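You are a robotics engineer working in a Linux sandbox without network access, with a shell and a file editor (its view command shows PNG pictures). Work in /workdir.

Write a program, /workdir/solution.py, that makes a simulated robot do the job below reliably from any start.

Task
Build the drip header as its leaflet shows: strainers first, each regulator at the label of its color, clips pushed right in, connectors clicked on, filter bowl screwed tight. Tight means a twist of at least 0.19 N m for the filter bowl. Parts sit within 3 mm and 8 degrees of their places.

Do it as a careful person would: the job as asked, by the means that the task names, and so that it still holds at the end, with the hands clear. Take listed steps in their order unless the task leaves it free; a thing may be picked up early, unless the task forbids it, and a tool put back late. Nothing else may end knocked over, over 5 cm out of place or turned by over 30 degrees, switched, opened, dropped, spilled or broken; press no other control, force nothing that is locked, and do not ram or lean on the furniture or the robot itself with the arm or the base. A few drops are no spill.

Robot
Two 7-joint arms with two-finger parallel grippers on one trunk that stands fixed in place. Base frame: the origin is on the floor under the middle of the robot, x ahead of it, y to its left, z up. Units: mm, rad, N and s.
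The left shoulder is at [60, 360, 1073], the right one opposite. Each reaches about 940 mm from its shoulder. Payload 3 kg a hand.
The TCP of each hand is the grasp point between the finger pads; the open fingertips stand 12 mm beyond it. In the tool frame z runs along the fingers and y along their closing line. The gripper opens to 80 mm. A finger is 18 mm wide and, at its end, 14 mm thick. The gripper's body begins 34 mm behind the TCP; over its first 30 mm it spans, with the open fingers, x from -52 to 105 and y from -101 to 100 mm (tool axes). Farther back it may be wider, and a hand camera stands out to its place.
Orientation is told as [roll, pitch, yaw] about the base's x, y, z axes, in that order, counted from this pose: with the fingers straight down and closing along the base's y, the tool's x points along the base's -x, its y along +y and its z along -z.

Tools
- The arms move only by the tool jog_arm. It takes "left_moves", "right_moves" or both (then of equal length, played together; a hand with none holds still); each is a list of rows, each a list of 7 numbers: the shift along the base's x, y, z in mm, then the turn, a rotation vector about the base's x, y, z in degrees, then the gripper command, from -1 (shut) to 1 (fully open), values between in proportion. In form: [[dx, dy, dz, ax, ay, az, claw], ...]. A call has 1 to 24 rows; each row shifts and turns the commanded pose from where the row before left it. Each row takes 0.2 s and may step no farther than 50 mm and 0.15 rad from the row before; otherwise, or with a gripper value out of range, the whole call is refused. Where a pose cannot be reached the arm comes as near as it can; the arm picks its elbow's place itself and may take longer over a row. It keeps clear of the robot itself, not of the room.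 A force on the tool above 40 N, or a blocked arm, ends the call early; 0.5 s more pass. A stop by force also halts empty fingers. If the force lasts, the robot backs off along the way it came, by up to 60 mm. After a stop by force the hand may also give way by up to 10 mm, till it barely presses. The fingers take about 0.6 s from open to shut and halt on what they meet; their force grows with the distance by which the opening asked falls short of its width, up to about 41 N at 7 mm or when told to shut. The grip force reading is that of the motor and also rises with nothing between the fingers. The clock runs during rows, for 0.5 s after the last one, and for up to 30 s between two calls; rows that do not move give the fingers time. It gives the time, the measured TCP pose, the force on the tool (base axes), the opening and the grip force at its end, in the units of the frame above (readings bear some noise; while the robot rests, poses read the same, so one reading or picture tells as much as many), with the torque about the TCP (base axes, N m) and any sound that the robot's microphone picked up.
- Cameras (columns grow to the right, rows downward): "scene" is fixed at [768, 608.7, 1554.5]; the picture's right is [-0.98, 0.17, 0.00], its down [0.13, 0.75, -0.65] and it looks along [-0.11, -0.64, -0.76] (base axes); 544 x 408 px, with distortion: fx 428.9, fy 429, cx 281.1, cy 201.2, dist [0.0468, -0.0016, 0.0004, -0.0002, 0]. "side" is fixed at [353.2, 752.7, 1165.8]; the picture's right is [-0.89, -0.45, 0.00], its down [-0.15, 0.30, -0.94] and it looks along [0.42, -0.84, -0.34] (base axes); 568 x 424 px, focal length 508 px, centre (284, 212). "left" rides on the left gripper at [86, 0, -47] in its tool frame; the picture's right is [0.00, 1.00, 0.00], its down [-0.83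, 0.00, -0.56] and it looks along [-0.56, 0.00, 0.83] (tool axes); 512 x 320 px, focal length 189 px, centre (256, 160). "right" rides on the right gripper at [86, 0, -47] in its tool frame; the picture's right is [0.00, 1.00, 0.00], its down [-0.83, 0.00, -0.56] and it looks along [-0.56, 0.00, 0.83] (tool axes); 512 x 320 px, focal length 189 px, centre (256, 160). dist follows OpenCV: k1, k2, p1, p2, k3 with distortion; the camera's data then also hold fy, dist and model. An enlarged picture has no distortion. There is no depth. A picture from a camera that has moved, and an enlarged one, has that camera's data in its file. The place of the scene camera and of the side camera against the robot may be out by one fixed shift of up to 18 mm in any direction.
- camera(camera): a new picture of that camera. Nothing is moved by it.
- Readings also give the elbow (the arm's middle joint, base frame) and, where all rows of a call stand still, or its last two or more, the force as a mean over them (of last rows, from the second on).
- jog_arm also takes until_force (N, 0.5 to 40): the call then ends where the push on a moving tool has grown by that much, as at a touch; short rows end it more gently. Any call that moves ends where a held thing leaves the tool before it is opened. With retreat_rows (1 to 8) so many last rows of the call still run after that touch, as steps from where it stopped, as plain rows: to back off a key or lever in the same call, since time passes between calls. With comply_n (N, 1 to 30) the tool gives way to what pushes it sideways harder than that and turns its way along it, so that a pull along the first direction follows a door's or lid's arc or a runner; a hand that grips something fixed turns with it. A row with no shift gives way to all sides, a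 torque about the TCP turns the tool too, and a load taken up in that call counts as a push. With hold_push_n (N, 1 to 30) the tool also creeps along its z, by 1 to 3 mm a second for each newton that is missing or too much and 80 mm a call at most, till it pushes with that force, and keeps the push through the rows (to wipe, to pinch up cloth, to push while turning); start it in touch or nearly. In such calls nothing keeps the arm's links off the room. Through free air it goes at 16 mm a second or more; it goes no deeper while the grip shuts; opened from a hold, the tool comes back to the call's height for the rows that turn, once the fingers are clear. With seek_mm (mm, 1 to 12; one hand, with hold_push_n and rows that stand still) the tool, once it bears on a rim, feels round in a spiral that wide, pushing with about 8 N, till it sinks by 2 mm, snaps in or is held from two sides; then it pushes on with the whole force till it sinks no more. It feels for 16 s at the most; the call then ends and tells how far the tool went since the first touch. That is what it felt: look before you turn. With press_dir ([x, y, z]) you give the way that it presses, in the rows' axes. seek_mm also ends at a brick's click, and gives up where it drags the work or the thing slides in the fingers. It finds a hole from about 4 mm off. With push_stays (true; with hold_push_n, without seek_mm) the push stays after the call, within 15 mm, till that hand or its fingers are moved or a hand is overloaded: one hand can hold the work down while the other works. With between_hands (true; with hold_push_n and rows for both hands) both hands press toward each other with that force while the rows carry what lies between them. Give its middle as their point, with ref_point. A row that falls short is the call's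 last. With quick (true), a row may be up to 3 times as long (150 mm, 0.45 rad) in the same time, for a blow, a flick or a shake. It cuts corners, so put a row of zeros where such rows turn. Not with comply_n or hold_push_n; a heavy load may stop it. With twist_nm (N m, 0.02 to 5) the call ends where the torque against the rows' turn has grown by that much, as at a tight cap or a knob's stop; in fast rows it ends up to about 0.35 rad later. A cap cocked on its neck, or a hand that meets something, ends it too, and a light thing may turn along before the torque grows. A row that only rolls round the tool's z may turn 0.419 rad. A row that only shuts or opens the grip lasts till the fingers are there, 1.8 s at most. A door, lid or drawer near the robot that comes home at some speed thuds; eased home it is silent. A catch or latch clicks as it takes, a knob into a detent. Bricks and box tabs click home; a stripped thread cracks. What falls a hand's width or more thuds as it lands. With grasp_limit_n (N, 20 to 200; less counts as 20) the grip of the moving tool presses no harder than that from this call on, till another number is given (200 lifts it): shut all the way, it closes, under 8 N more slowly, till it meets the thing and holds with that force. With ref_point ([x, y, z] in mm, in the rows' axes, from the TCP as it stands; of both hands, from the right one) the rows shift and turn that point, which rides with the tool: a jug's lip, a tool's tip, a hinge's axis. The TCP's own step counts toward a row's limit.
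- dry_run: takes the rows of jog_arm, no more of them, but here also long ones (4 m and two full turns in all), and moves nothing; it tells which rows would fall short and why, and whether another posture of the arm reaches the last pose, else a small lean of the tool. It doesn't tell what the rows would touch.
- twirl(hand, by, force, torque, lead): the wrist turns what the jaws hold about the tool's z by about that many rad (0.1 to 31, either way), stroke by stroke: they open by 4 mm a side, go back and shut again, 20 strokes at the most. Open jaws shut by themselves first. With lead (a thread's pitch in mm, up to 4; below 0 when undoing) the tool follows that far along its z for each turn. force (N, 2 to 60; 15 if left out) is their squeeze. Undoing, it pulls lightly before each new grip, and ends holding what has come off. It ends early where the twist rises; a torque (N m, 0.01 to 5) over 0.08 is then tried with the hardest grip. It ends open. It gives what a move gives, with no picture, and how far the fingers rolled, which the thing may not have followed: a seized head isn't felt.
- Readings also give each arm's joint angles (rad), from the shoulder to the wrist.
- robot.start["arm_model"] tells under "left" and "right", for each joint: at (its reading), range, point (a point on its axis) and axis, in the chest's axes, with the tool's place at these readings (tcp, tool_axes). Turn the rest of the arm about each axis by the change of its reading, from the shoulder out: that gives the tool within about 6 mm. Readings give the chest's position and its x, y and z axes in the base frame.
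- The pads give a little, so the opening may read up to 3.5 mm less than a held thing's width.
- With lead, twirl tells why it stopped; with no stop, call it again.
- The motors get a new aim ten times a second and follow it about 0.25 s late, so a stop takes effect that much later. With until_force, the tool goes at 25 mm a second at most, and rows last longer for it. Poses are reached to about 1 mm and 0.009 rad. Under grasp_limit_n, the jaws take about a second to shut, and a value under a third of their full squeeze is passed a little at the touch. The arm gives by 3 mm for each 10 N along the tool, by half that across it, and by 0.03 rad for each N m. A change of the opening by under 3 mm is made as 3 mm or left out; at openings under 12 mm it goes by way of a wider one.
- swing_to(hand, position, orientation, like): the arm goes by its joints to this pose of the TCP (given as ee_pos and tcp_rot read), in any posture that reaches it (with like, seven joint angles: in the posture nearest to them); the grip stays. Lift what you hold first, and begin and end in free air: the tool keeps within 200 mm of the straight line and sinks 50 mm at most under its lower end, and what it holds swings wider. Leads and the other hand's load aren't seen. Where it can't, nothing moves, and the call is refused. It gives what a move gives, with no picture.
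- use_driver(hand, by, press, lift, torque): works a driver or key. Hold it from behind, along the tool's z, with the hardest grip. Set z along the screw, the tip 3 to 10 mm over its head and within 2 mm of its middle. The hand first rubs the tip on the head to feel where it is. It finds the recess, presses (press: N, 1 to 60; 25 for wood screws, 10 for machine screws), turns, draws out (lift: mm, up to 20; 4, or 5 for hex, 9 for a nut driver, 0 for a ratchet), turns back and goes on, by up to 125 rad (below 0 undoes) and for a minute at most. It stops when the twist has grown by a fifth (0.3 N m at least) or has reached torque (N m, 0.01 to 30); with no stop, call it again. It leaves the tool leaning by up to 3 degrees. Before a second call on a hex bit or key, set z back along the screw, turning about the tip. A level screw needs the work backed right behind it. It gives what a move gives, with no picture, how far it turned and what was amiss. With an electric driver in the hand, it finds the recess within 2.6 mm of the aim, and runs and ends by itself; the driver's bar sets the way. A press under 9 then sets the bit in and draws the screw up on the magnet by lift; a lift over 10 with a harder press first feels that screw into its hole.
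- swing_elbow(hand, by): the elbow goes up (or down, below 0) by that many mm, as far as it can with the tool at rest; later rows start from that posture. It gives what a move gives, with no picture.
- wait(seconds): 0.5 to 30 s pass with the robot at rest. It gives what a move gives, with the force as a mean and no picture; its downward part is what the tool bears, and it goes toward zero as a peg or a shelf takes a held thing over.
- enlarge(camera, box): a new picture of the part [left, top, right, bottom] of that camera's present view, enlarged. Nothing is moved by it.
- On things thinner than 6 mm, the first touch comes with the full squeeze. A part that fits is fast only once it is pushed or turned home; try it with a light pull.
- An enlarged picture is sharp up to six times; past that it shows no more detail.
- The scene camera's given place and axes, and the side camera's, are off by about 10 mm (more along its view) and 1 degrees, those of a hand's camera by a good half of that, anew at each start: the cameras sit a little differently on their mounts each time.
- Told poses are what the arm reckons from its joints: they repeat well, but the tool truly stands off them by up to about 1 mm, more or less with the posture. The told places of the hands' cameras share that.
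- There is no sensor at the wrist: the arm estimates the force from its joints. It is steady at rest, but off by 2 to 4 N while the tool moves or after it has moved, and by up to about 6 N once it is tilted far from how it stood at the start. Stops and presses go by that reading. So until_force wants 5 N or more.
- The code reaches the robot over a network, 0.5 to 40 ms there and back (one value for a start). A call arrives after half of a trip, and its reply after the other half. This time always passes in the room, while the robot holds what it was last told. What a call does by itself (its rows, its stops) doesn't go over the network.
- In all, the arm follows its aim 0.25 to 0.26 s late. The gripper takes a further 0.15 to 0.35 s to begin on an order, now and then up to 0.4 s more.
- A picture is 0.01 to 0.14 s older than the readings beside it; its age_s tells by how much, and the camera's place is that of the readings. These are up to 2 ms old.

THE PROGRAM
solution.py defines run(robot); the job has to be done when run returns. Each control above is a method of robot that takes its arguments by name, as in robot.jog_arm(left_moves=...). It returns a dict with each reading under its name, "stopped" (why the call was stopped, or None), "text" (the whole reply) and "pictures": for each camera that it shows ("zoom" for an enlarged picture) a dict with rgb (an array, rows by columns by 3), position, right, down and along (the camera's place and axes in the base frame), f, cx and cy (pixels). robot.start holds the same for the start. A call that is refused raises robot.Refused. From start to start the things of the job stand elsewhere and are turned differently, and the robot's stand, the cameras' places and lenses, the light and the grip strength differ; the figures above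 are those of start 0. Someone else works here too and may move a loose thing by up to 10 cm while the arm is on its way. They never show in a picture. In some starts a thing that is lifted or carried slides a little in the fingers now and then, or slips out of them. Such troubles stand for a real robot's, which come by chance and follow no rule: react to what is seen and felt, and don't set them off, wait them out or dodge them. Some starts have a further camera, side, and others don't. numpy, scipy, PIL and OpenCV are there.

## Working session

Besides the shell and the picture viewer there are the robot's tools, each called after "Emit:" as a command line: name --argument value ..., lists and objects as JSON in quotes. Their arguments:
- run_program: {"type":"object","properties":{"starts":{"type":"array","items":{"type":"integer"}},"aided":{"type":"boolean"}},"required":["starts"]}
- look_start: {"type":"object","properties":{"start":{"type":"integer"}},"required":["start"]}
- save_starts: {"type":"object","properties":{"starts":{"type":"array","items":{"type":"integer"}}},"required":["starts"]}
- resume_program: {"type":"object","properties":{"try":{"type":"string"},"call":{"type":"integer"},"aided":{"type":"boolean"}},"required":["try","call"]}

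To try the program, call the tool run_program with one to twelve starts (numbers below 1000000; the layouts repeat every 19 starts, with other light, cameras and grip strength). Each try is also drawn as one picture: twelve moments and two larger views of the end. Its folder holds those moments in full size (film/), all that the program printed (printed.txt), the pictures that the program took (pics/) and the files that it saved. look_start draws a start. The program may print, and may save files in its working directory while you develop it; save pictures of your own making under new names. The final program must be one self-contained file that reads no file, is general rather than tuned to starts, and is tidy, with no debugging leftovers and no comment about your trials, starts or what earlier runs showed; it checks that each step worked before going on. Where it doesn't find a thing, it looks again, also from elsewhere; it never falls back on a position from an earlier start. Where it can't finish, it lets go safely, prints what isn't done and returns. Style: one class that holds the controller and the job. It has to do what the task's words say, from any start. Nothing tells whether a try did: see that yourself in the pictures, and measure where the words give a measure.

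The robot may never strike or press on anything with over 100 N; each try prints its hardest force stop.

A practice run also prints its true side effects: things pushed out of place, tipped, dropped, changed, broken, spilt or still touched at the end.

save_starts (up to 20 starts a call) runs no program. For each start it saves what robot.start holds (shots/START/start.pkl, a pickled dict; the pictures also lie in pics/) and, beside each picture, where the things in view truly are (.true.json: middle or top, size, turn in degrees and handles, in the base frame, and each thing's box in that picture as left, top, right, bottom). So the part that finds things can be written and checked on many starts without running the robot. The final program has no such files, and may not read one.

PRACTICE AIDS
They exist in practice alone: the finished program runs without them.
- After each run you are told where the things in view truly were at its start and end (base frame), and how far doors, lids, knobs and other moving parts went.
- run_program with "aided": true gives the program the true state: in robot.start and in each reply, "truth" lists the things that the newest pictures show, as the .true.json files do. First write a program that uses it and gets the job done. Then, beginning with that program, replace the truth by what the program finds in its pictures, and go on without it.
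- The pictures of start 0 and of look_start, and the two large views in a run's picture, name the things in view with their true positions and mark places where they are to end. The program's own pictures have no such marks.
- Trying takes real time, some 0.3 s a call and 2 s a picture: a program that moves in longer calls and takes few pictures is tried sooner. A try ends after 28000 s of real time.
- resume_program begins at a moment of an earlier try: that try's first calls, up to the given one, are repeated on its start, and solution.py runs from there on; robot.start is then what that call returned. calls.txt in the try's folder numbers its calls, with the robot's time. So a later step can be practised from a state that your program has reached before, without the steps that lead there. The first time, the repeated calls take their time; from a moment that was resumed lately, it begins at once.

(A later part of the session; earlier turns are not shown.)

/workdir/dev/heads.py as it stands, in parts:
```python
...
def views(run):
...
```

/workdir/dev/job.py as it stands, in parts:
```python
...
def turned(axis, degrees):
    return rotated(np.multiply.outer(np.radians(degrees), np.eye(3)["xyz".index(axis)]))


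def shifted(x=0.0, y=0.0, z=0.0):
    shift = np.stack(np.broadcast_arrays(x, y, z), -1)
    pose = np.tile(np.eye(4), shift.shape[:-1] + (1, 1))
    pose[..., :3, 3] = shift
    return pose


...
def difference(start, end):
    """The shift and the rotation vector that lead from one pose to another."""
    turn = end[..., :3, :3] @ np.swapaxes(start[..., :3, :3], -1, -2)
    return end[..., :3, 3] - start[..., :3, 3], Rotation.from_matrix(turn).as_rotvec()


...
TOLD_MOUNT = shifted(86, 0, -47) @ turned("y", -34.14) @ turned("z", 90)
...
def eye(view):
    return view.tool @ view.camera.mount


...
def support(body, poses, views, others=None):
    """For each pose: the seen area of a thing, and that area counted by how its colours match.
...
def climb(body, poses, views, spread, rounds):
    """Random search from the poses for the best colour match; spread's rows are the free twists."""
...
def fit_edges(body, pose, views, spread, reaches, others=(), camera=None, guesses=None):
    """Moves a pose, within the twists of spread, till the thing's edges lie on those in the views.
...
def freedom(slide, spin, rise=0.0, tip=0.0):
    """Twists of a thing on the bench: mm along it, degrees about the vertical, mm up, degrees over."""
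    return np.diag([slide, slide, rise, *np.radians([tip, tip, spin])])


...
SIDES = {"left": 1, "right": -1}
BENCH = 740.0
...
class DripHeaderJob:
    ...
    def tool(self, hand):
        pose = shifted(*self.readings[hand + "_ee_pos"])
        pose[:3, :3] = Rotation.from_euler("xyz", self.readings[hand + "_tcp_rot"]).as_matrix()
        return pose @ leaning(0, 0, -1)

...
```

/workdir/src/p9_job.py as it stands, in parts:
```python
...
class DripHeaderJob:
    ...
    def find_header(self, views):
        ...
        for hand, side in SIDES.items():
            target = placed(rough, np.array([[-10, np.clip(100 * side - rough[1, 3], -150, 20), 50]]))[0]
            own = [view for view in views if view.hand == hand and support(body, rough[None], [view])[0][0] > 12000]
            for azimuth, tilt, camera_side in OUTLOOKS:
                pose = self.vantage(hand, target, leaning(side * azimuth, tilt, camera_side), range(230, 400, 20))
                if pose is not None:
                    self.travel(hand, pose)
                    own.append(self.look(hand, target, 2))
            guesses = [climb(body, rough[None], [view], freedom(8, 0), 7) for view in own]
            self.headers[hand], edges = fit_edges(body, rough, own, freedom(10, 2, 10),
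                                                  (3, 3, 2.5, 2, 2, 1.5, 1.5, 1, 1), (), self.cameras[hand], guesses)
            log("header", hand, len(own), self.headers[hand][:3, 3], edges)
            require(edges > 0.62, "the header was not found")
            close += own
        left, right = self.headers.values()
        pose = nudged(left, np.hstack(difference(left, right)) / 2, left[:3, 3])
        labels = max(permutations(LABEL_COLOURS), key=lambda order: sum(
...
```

View /tmp/a.png

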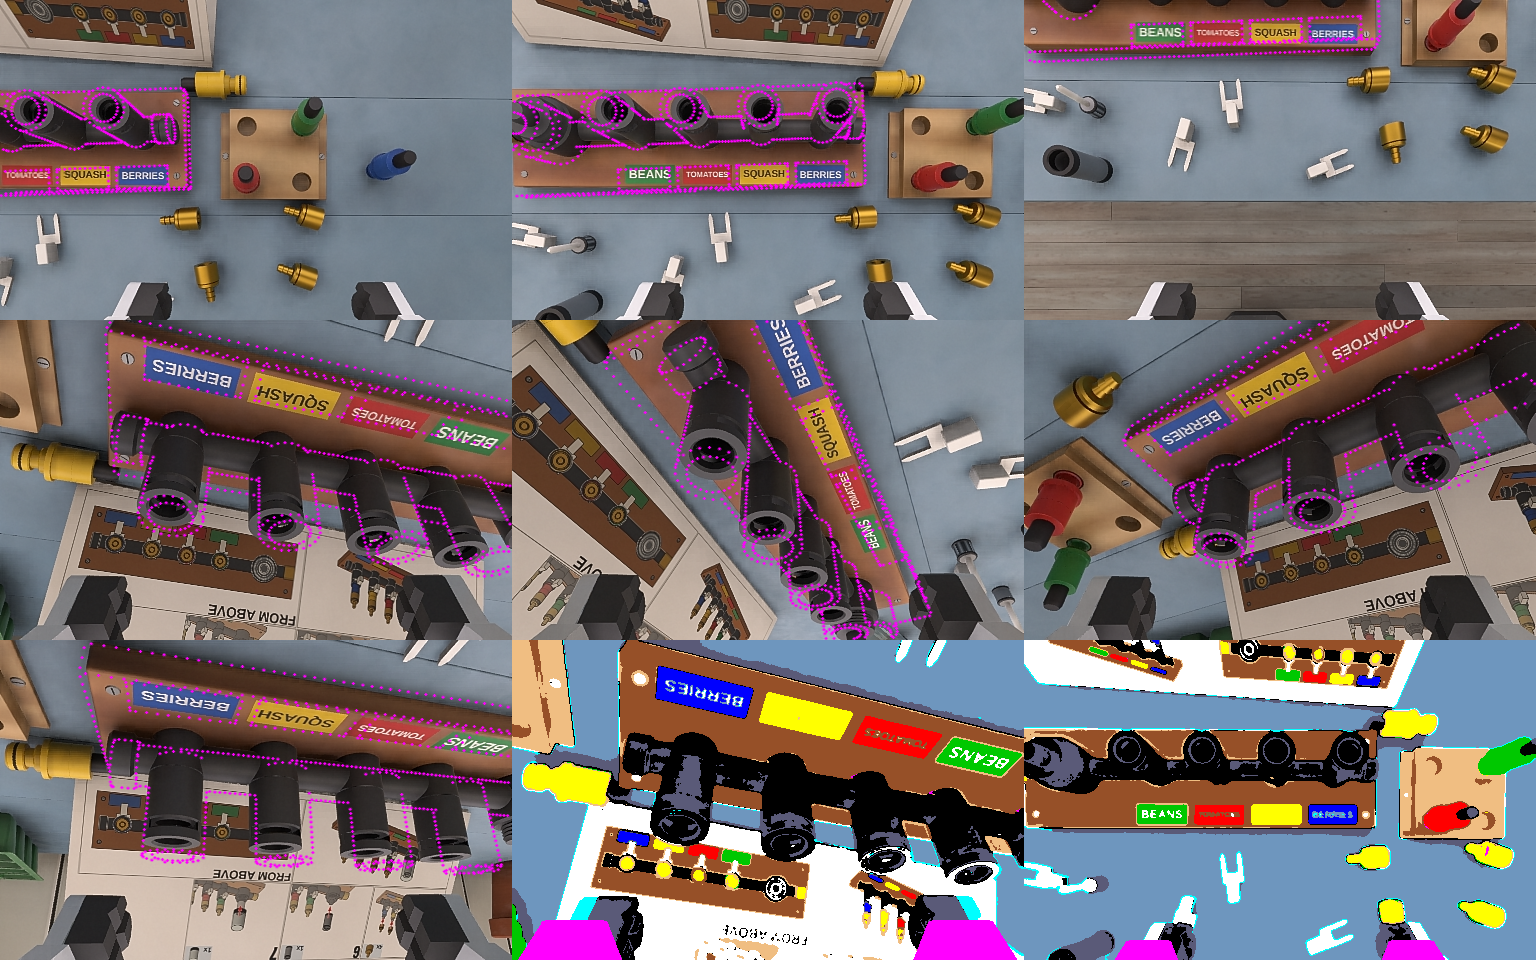

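```bash
cd /workdir && cat > /tmp/h.py <<'EOF'
from heads import *
def one(run):
    V,cams=views(run)
    if V is None: return None
    x, y, yaw = (axis.ravel() for axis in np.meshgrid(range(650, 1000, 30), range(-250, 400, 40), (-20, 0, 20)))
    rough = climb(body, shifted(x, y, BENCH) @ turned("z", yaw), [v for v in V[:12] if abs(v.tool[1, 3]) < 350], freedom(20, 8), 8)
    out=os.path.basename(run)+f' yaw {np.degrees(difference(np.eye(4),rough)[1][2]):.1f}'
    for hand in SIDES:
        own=[v for v in V[:12] if v.hand==hand and support(body, rough[None], [v])[0][0] > 12000]+[v for v in V[12:] if v.hand==hand]
        out+=' | '+hand[0]
        for fr,n in ((freedom(8,0),7),(freedom(8,2,5),8)):
            cams[hand].mount=TOLD_MOUNT.copy()
            guesses = [climb(body, rough[None], [view], fr, n) for view in own]
            pose, edges = fit_edges(body, rough, own, freedom(10, 2, 10),(3, 3, 2.5, 2, 2, 1.5, 1.5, 1, 1), (), cams[hand], guesses)
            out+=f' {edges:.2f} {pose[:3,3].round(1)}'
    return out
if __name__=='__main__':
    runs=sorted(sum([glob.glob(f'/workdir/runs/{r}*') for r in sys.argv[1:]],[]))
    with Pool(2) as p:
        for r in p.imap(one,runs):
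            if r: print(r,flush=True)
EOF
time dev/py /tmp/h.py 022 028 034 038 041 042 043 2>&1 | tr -s ' ' | cut -c1-170
```

```text
022_start20 yaw -0.1 | l 0.83 [824.2 45.7 741. ] 0.83 [824.2 45.7 741. ] | r 0.82 [823.6 44.4 741. ] 0.82 [823.6 44.4 741. ]
022_start24 yaw -1.4 | l 0.87 [774.9 43.2 741.4] 0.87 [774.9 43.2 741.4] | r 0.82 [776.1 44.8 740.9] 0.82 [776.1 44.8 740.9]
022_start28 yaw -0.3 | l 0.87 [775.9 46.9 740.9] 0.87 [775.9 46.9 740.8] | r 0.80 [774.6 45.9 740.7] 0.80 [774.6 45.9 740.7]
022_start31 yaw -0.1 | l 0.84 [824.1 194.7 741.5] 0.84 [824.1 194.7 741.5] | r 0.80 [824.3 194.2 740.7] 0.81 [824.3 194.2 740.7]
022_start33 yaw 0.4 | l 0.86 [875.9 45.6 741.1] 0.86 [875.9 45.6 741.1] | r 0.75 [874.8 45.6 740.7] 0.80 [875. 45.6 740. ]
022_start53 yaw -0.2 | l 0.80 [826.1 144.9 740.7] 0.80 [826.1 144.9 740.7] | r 0.83 [825.2 145.8 740.3] 0.82 [825.2 145.8 740.3]
028_start29 yaw 0.1 | l 0.86 [772.9 44.5 740.7] 0.86 [772.9 44.5 740.7] | r 0.82 [773.8 44.4 740.7] 0.82 [773.8 44.4 740.6]
028_start39 yaw -0.2 | l 0.88 [823.7 43.4 740.7] 0.88 [823.7 43.4 740.7] | r 0.82 [825.3 44. 740.9] 0.82 [825.3 44. 740.9]
028_start43 yaw -0.1 | l 0.85 [776.2 45. 740.4] 0.85 [776.2 45. 740.4] | r 0.81 [775. 45.7 740.9] 0.81 [774.9 45.7 740.9]
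028_start45 yaw 0.6 | l 0.85 [774. -4. 740.4] 0.85 [774. -4. 740.4] | r 0.83 [774.2 -5.2 740.8] 0.83 [774.2 -5.2 740.8]
028_start52 yaw 2.1 | l 0.87 [874.3 46. 741.2] 0.87 [874.3 46. 741.2] | r 0.51 [873.8 44.3 736.6] 0.83 [875.1 42.7 741.7]
028_start72 yaw -0.2 | l 0.87 [824. 145.9 740.2] 0.87 [824. 145.9 740.2] | r 0.79 [823.9 142.9 741. ] 0.79 [823.9 142.9 741. ]
034_start38 yaw -0.3 | l 0.81 [773.8 -3.6 740.3] 0.81 [773.8 -3.6 740.3] | r 0.82 [774.2 -5.3 741. ] 0.83 [774.2 -5.3 741. ]
034_start40 yaw 0.7 | l 0.82 [775.9 145.6 739.9] 0.82 [775.9 145.6 739.9] | r 0.82 [774.9 145.7 740.4] 0.82 [774.9 145.7 740.4]
034_start41 yaw 1.2 | l 0.88 [776.1 -54.7 740. ] 0.88 [776.1 -54.7 740. ] | r 0.85 [775.1 -53.8 741.1] 0.85 [775.1 -53.8 741.1]
034_start42 yaw -1.8 | l 0.86 [773.5 -54.6 740.6] 0.87 [773.5 -54.6 740.6] | r 0.82 [774.1 -54.9 741.1] 0.82 [774.1 -54.9 741.1]
034_start44 yaw -1.4 | l 0.88 [775.6 -6.6 740.8] 0.88 [775.6 -6.6 740.8] | r 0.80 [776.6 -6. 740.8] 0.80 [776.6 -6. 740.8]
034_start56 yaw -0.4 | l 0.87 [774.8 -52.8 740.3] 0.87 [774.8 -52.8 740.3] | r 0.82 [774.1 -54.5 741.3] 0.82 [774.1 -54.5 741.3]
034_start69 yaw -1.8 | l 0.85 [824.3 195.7 740.9] 0.85 [824.3 195.7 740.9] | r 0.79 [823.9 194.3 740.5] 0.79 [823.9 194.3 740.5]
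034_start71 yaw -0.3 | l 0.85 [874. 46.5 741.2] 0.85 [874. 46.5 741.2] | r 0.78 [873.8 45.9 741.9] 0.78 [873.8 45.9 741.9]
038_start46 yaw -0.2 | l 0.87 [826.3 94.7 741. ] 0.87 [826.3 94.7 741. ] | r 0.82 [825. 96.2 741.5] 0.82 [825. 96.2 741.5]
038_start47 yaw -0.3 | l 0.86 [774. 43.4 740.4] 0.86 [774. 43.4 740.4] | r 0.83 [775.6 43.5 740.6] 0.83 [775.6 43.5 740.6]
038_start48 yaw -1.5 | l 0.86 [777.4 44.8 741. ] 0.85 [777.4 44.8 741. ] | r 0.82 [774.2 47. 741.2] 0.82 [774.2 47. 741.2]
038_start49 yaw 0.1 | l 0.86 [825.1 43.7 740.9] 0.86 [825.1 43.7 740.9] | r 0.83 [825.3 44.6 741.1] 0.83 [825.3 44.6 741.1]
038_start51 yaw 0.0 | l 0.87 [774.8 -4.2 740.7] 0.87 [774.8 -4.2 740.7] | r 0.85 [773.6 -4.1 741.2] 0.85 [773.6 -4.1 741.2]
038_start54 yaw -0.0 | l 0.82 [774.5 45.3 740.7] 0.82 [774.5 45.3 740.7] | r 0.82 [773.8 43.8 741. ] 0.82 [773.7 43.8 741. ]
038_start55 yaw -0.4 | l 0.83 [774. 144.1 740.3] 0.83 [774. 144.1 740.3] | r 0.82 [776.1 144.8 742. ] 0.82 [776.1 144.9 742. ]
038_start58 yaw 0.1 | l 0.87 [825.7 45.7 740.5] 0.87 [825.7 45.7 740.5] | r 0.84 [824.3 45.4 740.9] 0.84 [824.3 45.4 740.9]
041_start57 yaw 0.3 | l 0.88 [772.7 -5.6 740.3] 0.88 [772.7 -5.6 740.3] | r 0.86 [774.4 -6.1 740.9] 0.86 [774.4 -6.1 740.9]
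041_start59 yaw -2.3 | l 0.85 [776.2 144. 740.5] 0.85 [776.2 144. 740.5] | r 0.82 [776.1 145.4 741. ] 0.82 [776.1 145.4 741. ]
041_start60 yaw 0.0 | l 0.84 [775. -56.3 740.4] 0.84 [775. -56.3 740.4] | r 0.84 [775.4 -54.7 740.9] 0.84 [775.4 -54.7 740.9]
041_start61 yaw -0.2 | l 0.87 [775.9 -54. 740.8] 0.87 [775.9 -54. 740.8] | r 0.83 [774.3 -55.2 741.1] 0.83 [774.3 -55.2 741.1]
041_start62 yaw 0.0 | l 0.86 [773.9 44.3 740.7] 0.86 [773.9 44.3 740.7] | r 0.84 [774.9 45.4 740.8] 0.84 [774.9 45.4 740.8]
041_start63 yaw 1.0 | l 0.85 [774.1 -7.3 741.1] 0.85 [774.1 -7.3 741.1] | r 0.84 [776. -5. 740.8] 0.84 [776. -5. 740.8]
041_start64 yaw 0.2 | l 0.88 [774. -4.6 740. ] 0.88 [774. -4.6 740. ] | r 0.84 [774.1 -4.9 740.5] 0.84 [774.1 -4.9 740.5]
041_start65 yaw 0.1 | l 0.83 [823.3 94.7 739.9] 0.83 [823.3 94.7 739.9] | r 0.80 [825.3 94.1 740.2] 0.80 [825.3 94.1 740.2]
041_start66 yaw 1.2 | l 0.84 [774. 46.1 740.3] 0.84 [774. 46.1 740.2] | r 0.79 [773.9 44.8 740.4] 0.79 [773.9 44.8 740.4]
041_start67 yaw 2.4 | l 0.87 [775.2 43.2 740.3] 0.87 [775.2 43.2 740.3] | r 0.80 [782.7 44.5 742.6] 0.80 [782.6 44.5 742.7]
041_start68 yaw -2.1 | l 0.85 [823.8 43.2 740.5] 0.85 [823.8 43.2 740.5] | r 0.81 [825.3 44. 741.3] 0.81 [825.3 44. 741.3]
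041_start70 yaw -0.5 | l 0.86 [777.2 -5.8 741.1] 0.86 [777.2 -5.8 741.1] | r 0.84 [775. -4.5 741. ] 0.83 [775. -4.5 741. ]
042_start73 yaw -0.5 | l 0.83 [773.6 44.3 740.6] 0.83 [773.6 44.3 740.6] | r 0.83 [775. 43.4 741.6] 0.82 [775. 43.4 741.6]
042_start74 yaw 0.2 | l 0.82 [774.6 143.8 740.5] 0.82 [774.6 143.8 740.5] | r 0.82 [776.7 145.3 741.1] 0.82 [776.7 145.3 741.1]
042_start75 yaw 0.0 | l 0.87 [774.5 -54.4 740.7] 0.86 [774.5 -54.4 740.7] | r 0.83 [773.3 -55.1 740.3] 0.83 [773.3 -55.1 740.3]
042_start77 yaw 0.8 | l 0.88 [825.6 45.5 740.3] 0.88 [825.6 45.5 740.3] | r 0.75 [824.6 45.3 740.4] 0.84 [824.4 45.5 740.8]
042_start78 yaw -0.0 | l 0.81 [775.1 144.5 741.7] 0.81 [775.1 144.5 741.7] | r 0.84 [775.9 144.5 740.4] 0.84 [775.9 144.5 740.5]
042_start80 yaw -0.0 | l 0.88 [773.5 -55.6 740.8] 0.88 [773.5 -55.6 740.8] | r 0.84 [775.3 -56. 741. ] 0.84 [775.3 -56. 741. ]
042_start81 yaw -0.5 | l 0.88 [773.2 46.3 740.4] 0.88 [773.2 46.3 740.4] | r 0.83 [774.6 44. 741.5] 0.83 [774.6 44. 741.5]
042_start83 yaw 0.8 | l 0.88 [774.1 -6.4 740.6] 0.88 [774.1 -6.4 740.6] | r 0.83 [775.5 -5.4 740.6] 0.83 [775.5 -5.4 740.6]
042_start86 yaw 0.7 | l 0.86 [773.9 43.3 741.1] 0.86 [773.9 43.3 741.1] | r 0.81 [774.7 44.7 741.2] 0.81 [774.7 44.7 741.2]
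042_start88 yaw 0.1 | l 0.81 [824.7 193.5 739.5] 0.81 [824.7 193.5 739.5] | r 0.84 [824.7 195.2 740.9] 0.83 [824.7 195.2 740.9]
042_start90 yaw 2.0 | l 0.82 [874.3 43. 740.6] 0.82 [874.3 43. 740.6] | r 0.41 [868.7 47.6 745.6] 0.80 [876.6 43.1 740.3]
042_start91 yaw 1.1 | l 0.84 [825.4 145.6 740.2] 0.84 [825.4 145.6 740.2] | r 0.83 [823.9 145.4 740.9] 0.83 [823.9 145.4 740.9]
043_start74 yaw 0.4 | l 0.82 [774.8 143.7 740.2] 0.82 [774.8 143.7 740.2] | r 0.82 [776.3 145.4 741.1] 0.82 [776.3 145.4 741.1]
043_start75 yaw 0.1 | l 0.87 [774.3 -54.3 741.1] 0.87 [774.3 -54.3 741.1] | r 0.83 [773.4 -55. 739.8] 0.83 [773.4 -55. 739.8]
043_start81 yaw -0.4 | l 0.87 [773.3 46.3 740.3] 0.87 [773.3 46.3 740.3] | r 0.81 [774.3 44.3 741.2] 0.81 [774.3 44.3 741.2]
043_start90 yaw 1.6 | l 0.83 [874.3 43. 740.6] 0.83 [874.3 43. 740.6] | r 0.44 [870.7 47.2 745.6] 0.81 [876.6 43.1 740.5]
043_start91 yaw 1.1 | l 0.85 [825.3 145.7 740.7] 0.85 [825.3 145.7 740.7] | r 0.83 [823.8 145.7 740.4] 0.83 [823.8 145.7 740.4]
real	6m17.792s
user	11m55.667s
sys	0m7.942s
```

```bash
cd /workdir && python3 - <<'EOF'
p='src/p9_job.py'
t=open(p).read()
old="guesses = [climb(body, rough[None], [view], freedom(8, 0), 7) for view in own]"
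new="guesses = [climb(body, rough[None], [view], freedom(8, 2, 5), 8) for view in own]"
assert old in t
open(p,'w').write(t.replace(old,new))
EOF
cat > /tmp/h2.py <<'EOF'
from heads import *
V,c=views('/workdir/runs/041_start67'); print([v.hand for v in V[12:]])
EOF
dev/py /tmp/h2.py; wc -l runs/041_start{59,61,62,64,67}/calls.txt; tail -2 runs/041_start67/calls.txt; ls runs/041_start67/pics | tail -3
```

```text
['left', 'left', 'left', 'left', 'left']
0 total
052_zoom.png
057_zoom.json
057_zoom.pngwc: runs/041_start59/calls.txt: No such file or directory
wc: runs/041_start61/calls.txt: No such file or directory
wc: runs/041_start62/calls.txt: No such file or directory
wc: runs/041_start64/calls.txt: No such file or directory
wc: runs/041_start67/calls.txt: No such file or directory
tail: cannot open 'runs/041_start67/calls.txt' for reading: No such file or directory
```

```bash
cd /workdir && python3 dev/final.py && grep -n "log(\|dump(\|save(\|open(\|pickle" solution.py
```

```text
1462 lines
423:    logs = np.log(cv2.GaussianBlur(rgb.astype(np.float32), (0, 0), 0.8) + 12)
441:    features[..., 0] -= np.percentile(features[bench, 0], 60) if bench.mean() > 0.03 else np.log(160)
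443:            - np.float32(np.log(model[3:]).sum()) for colour, model in COLOURS.items()}
```

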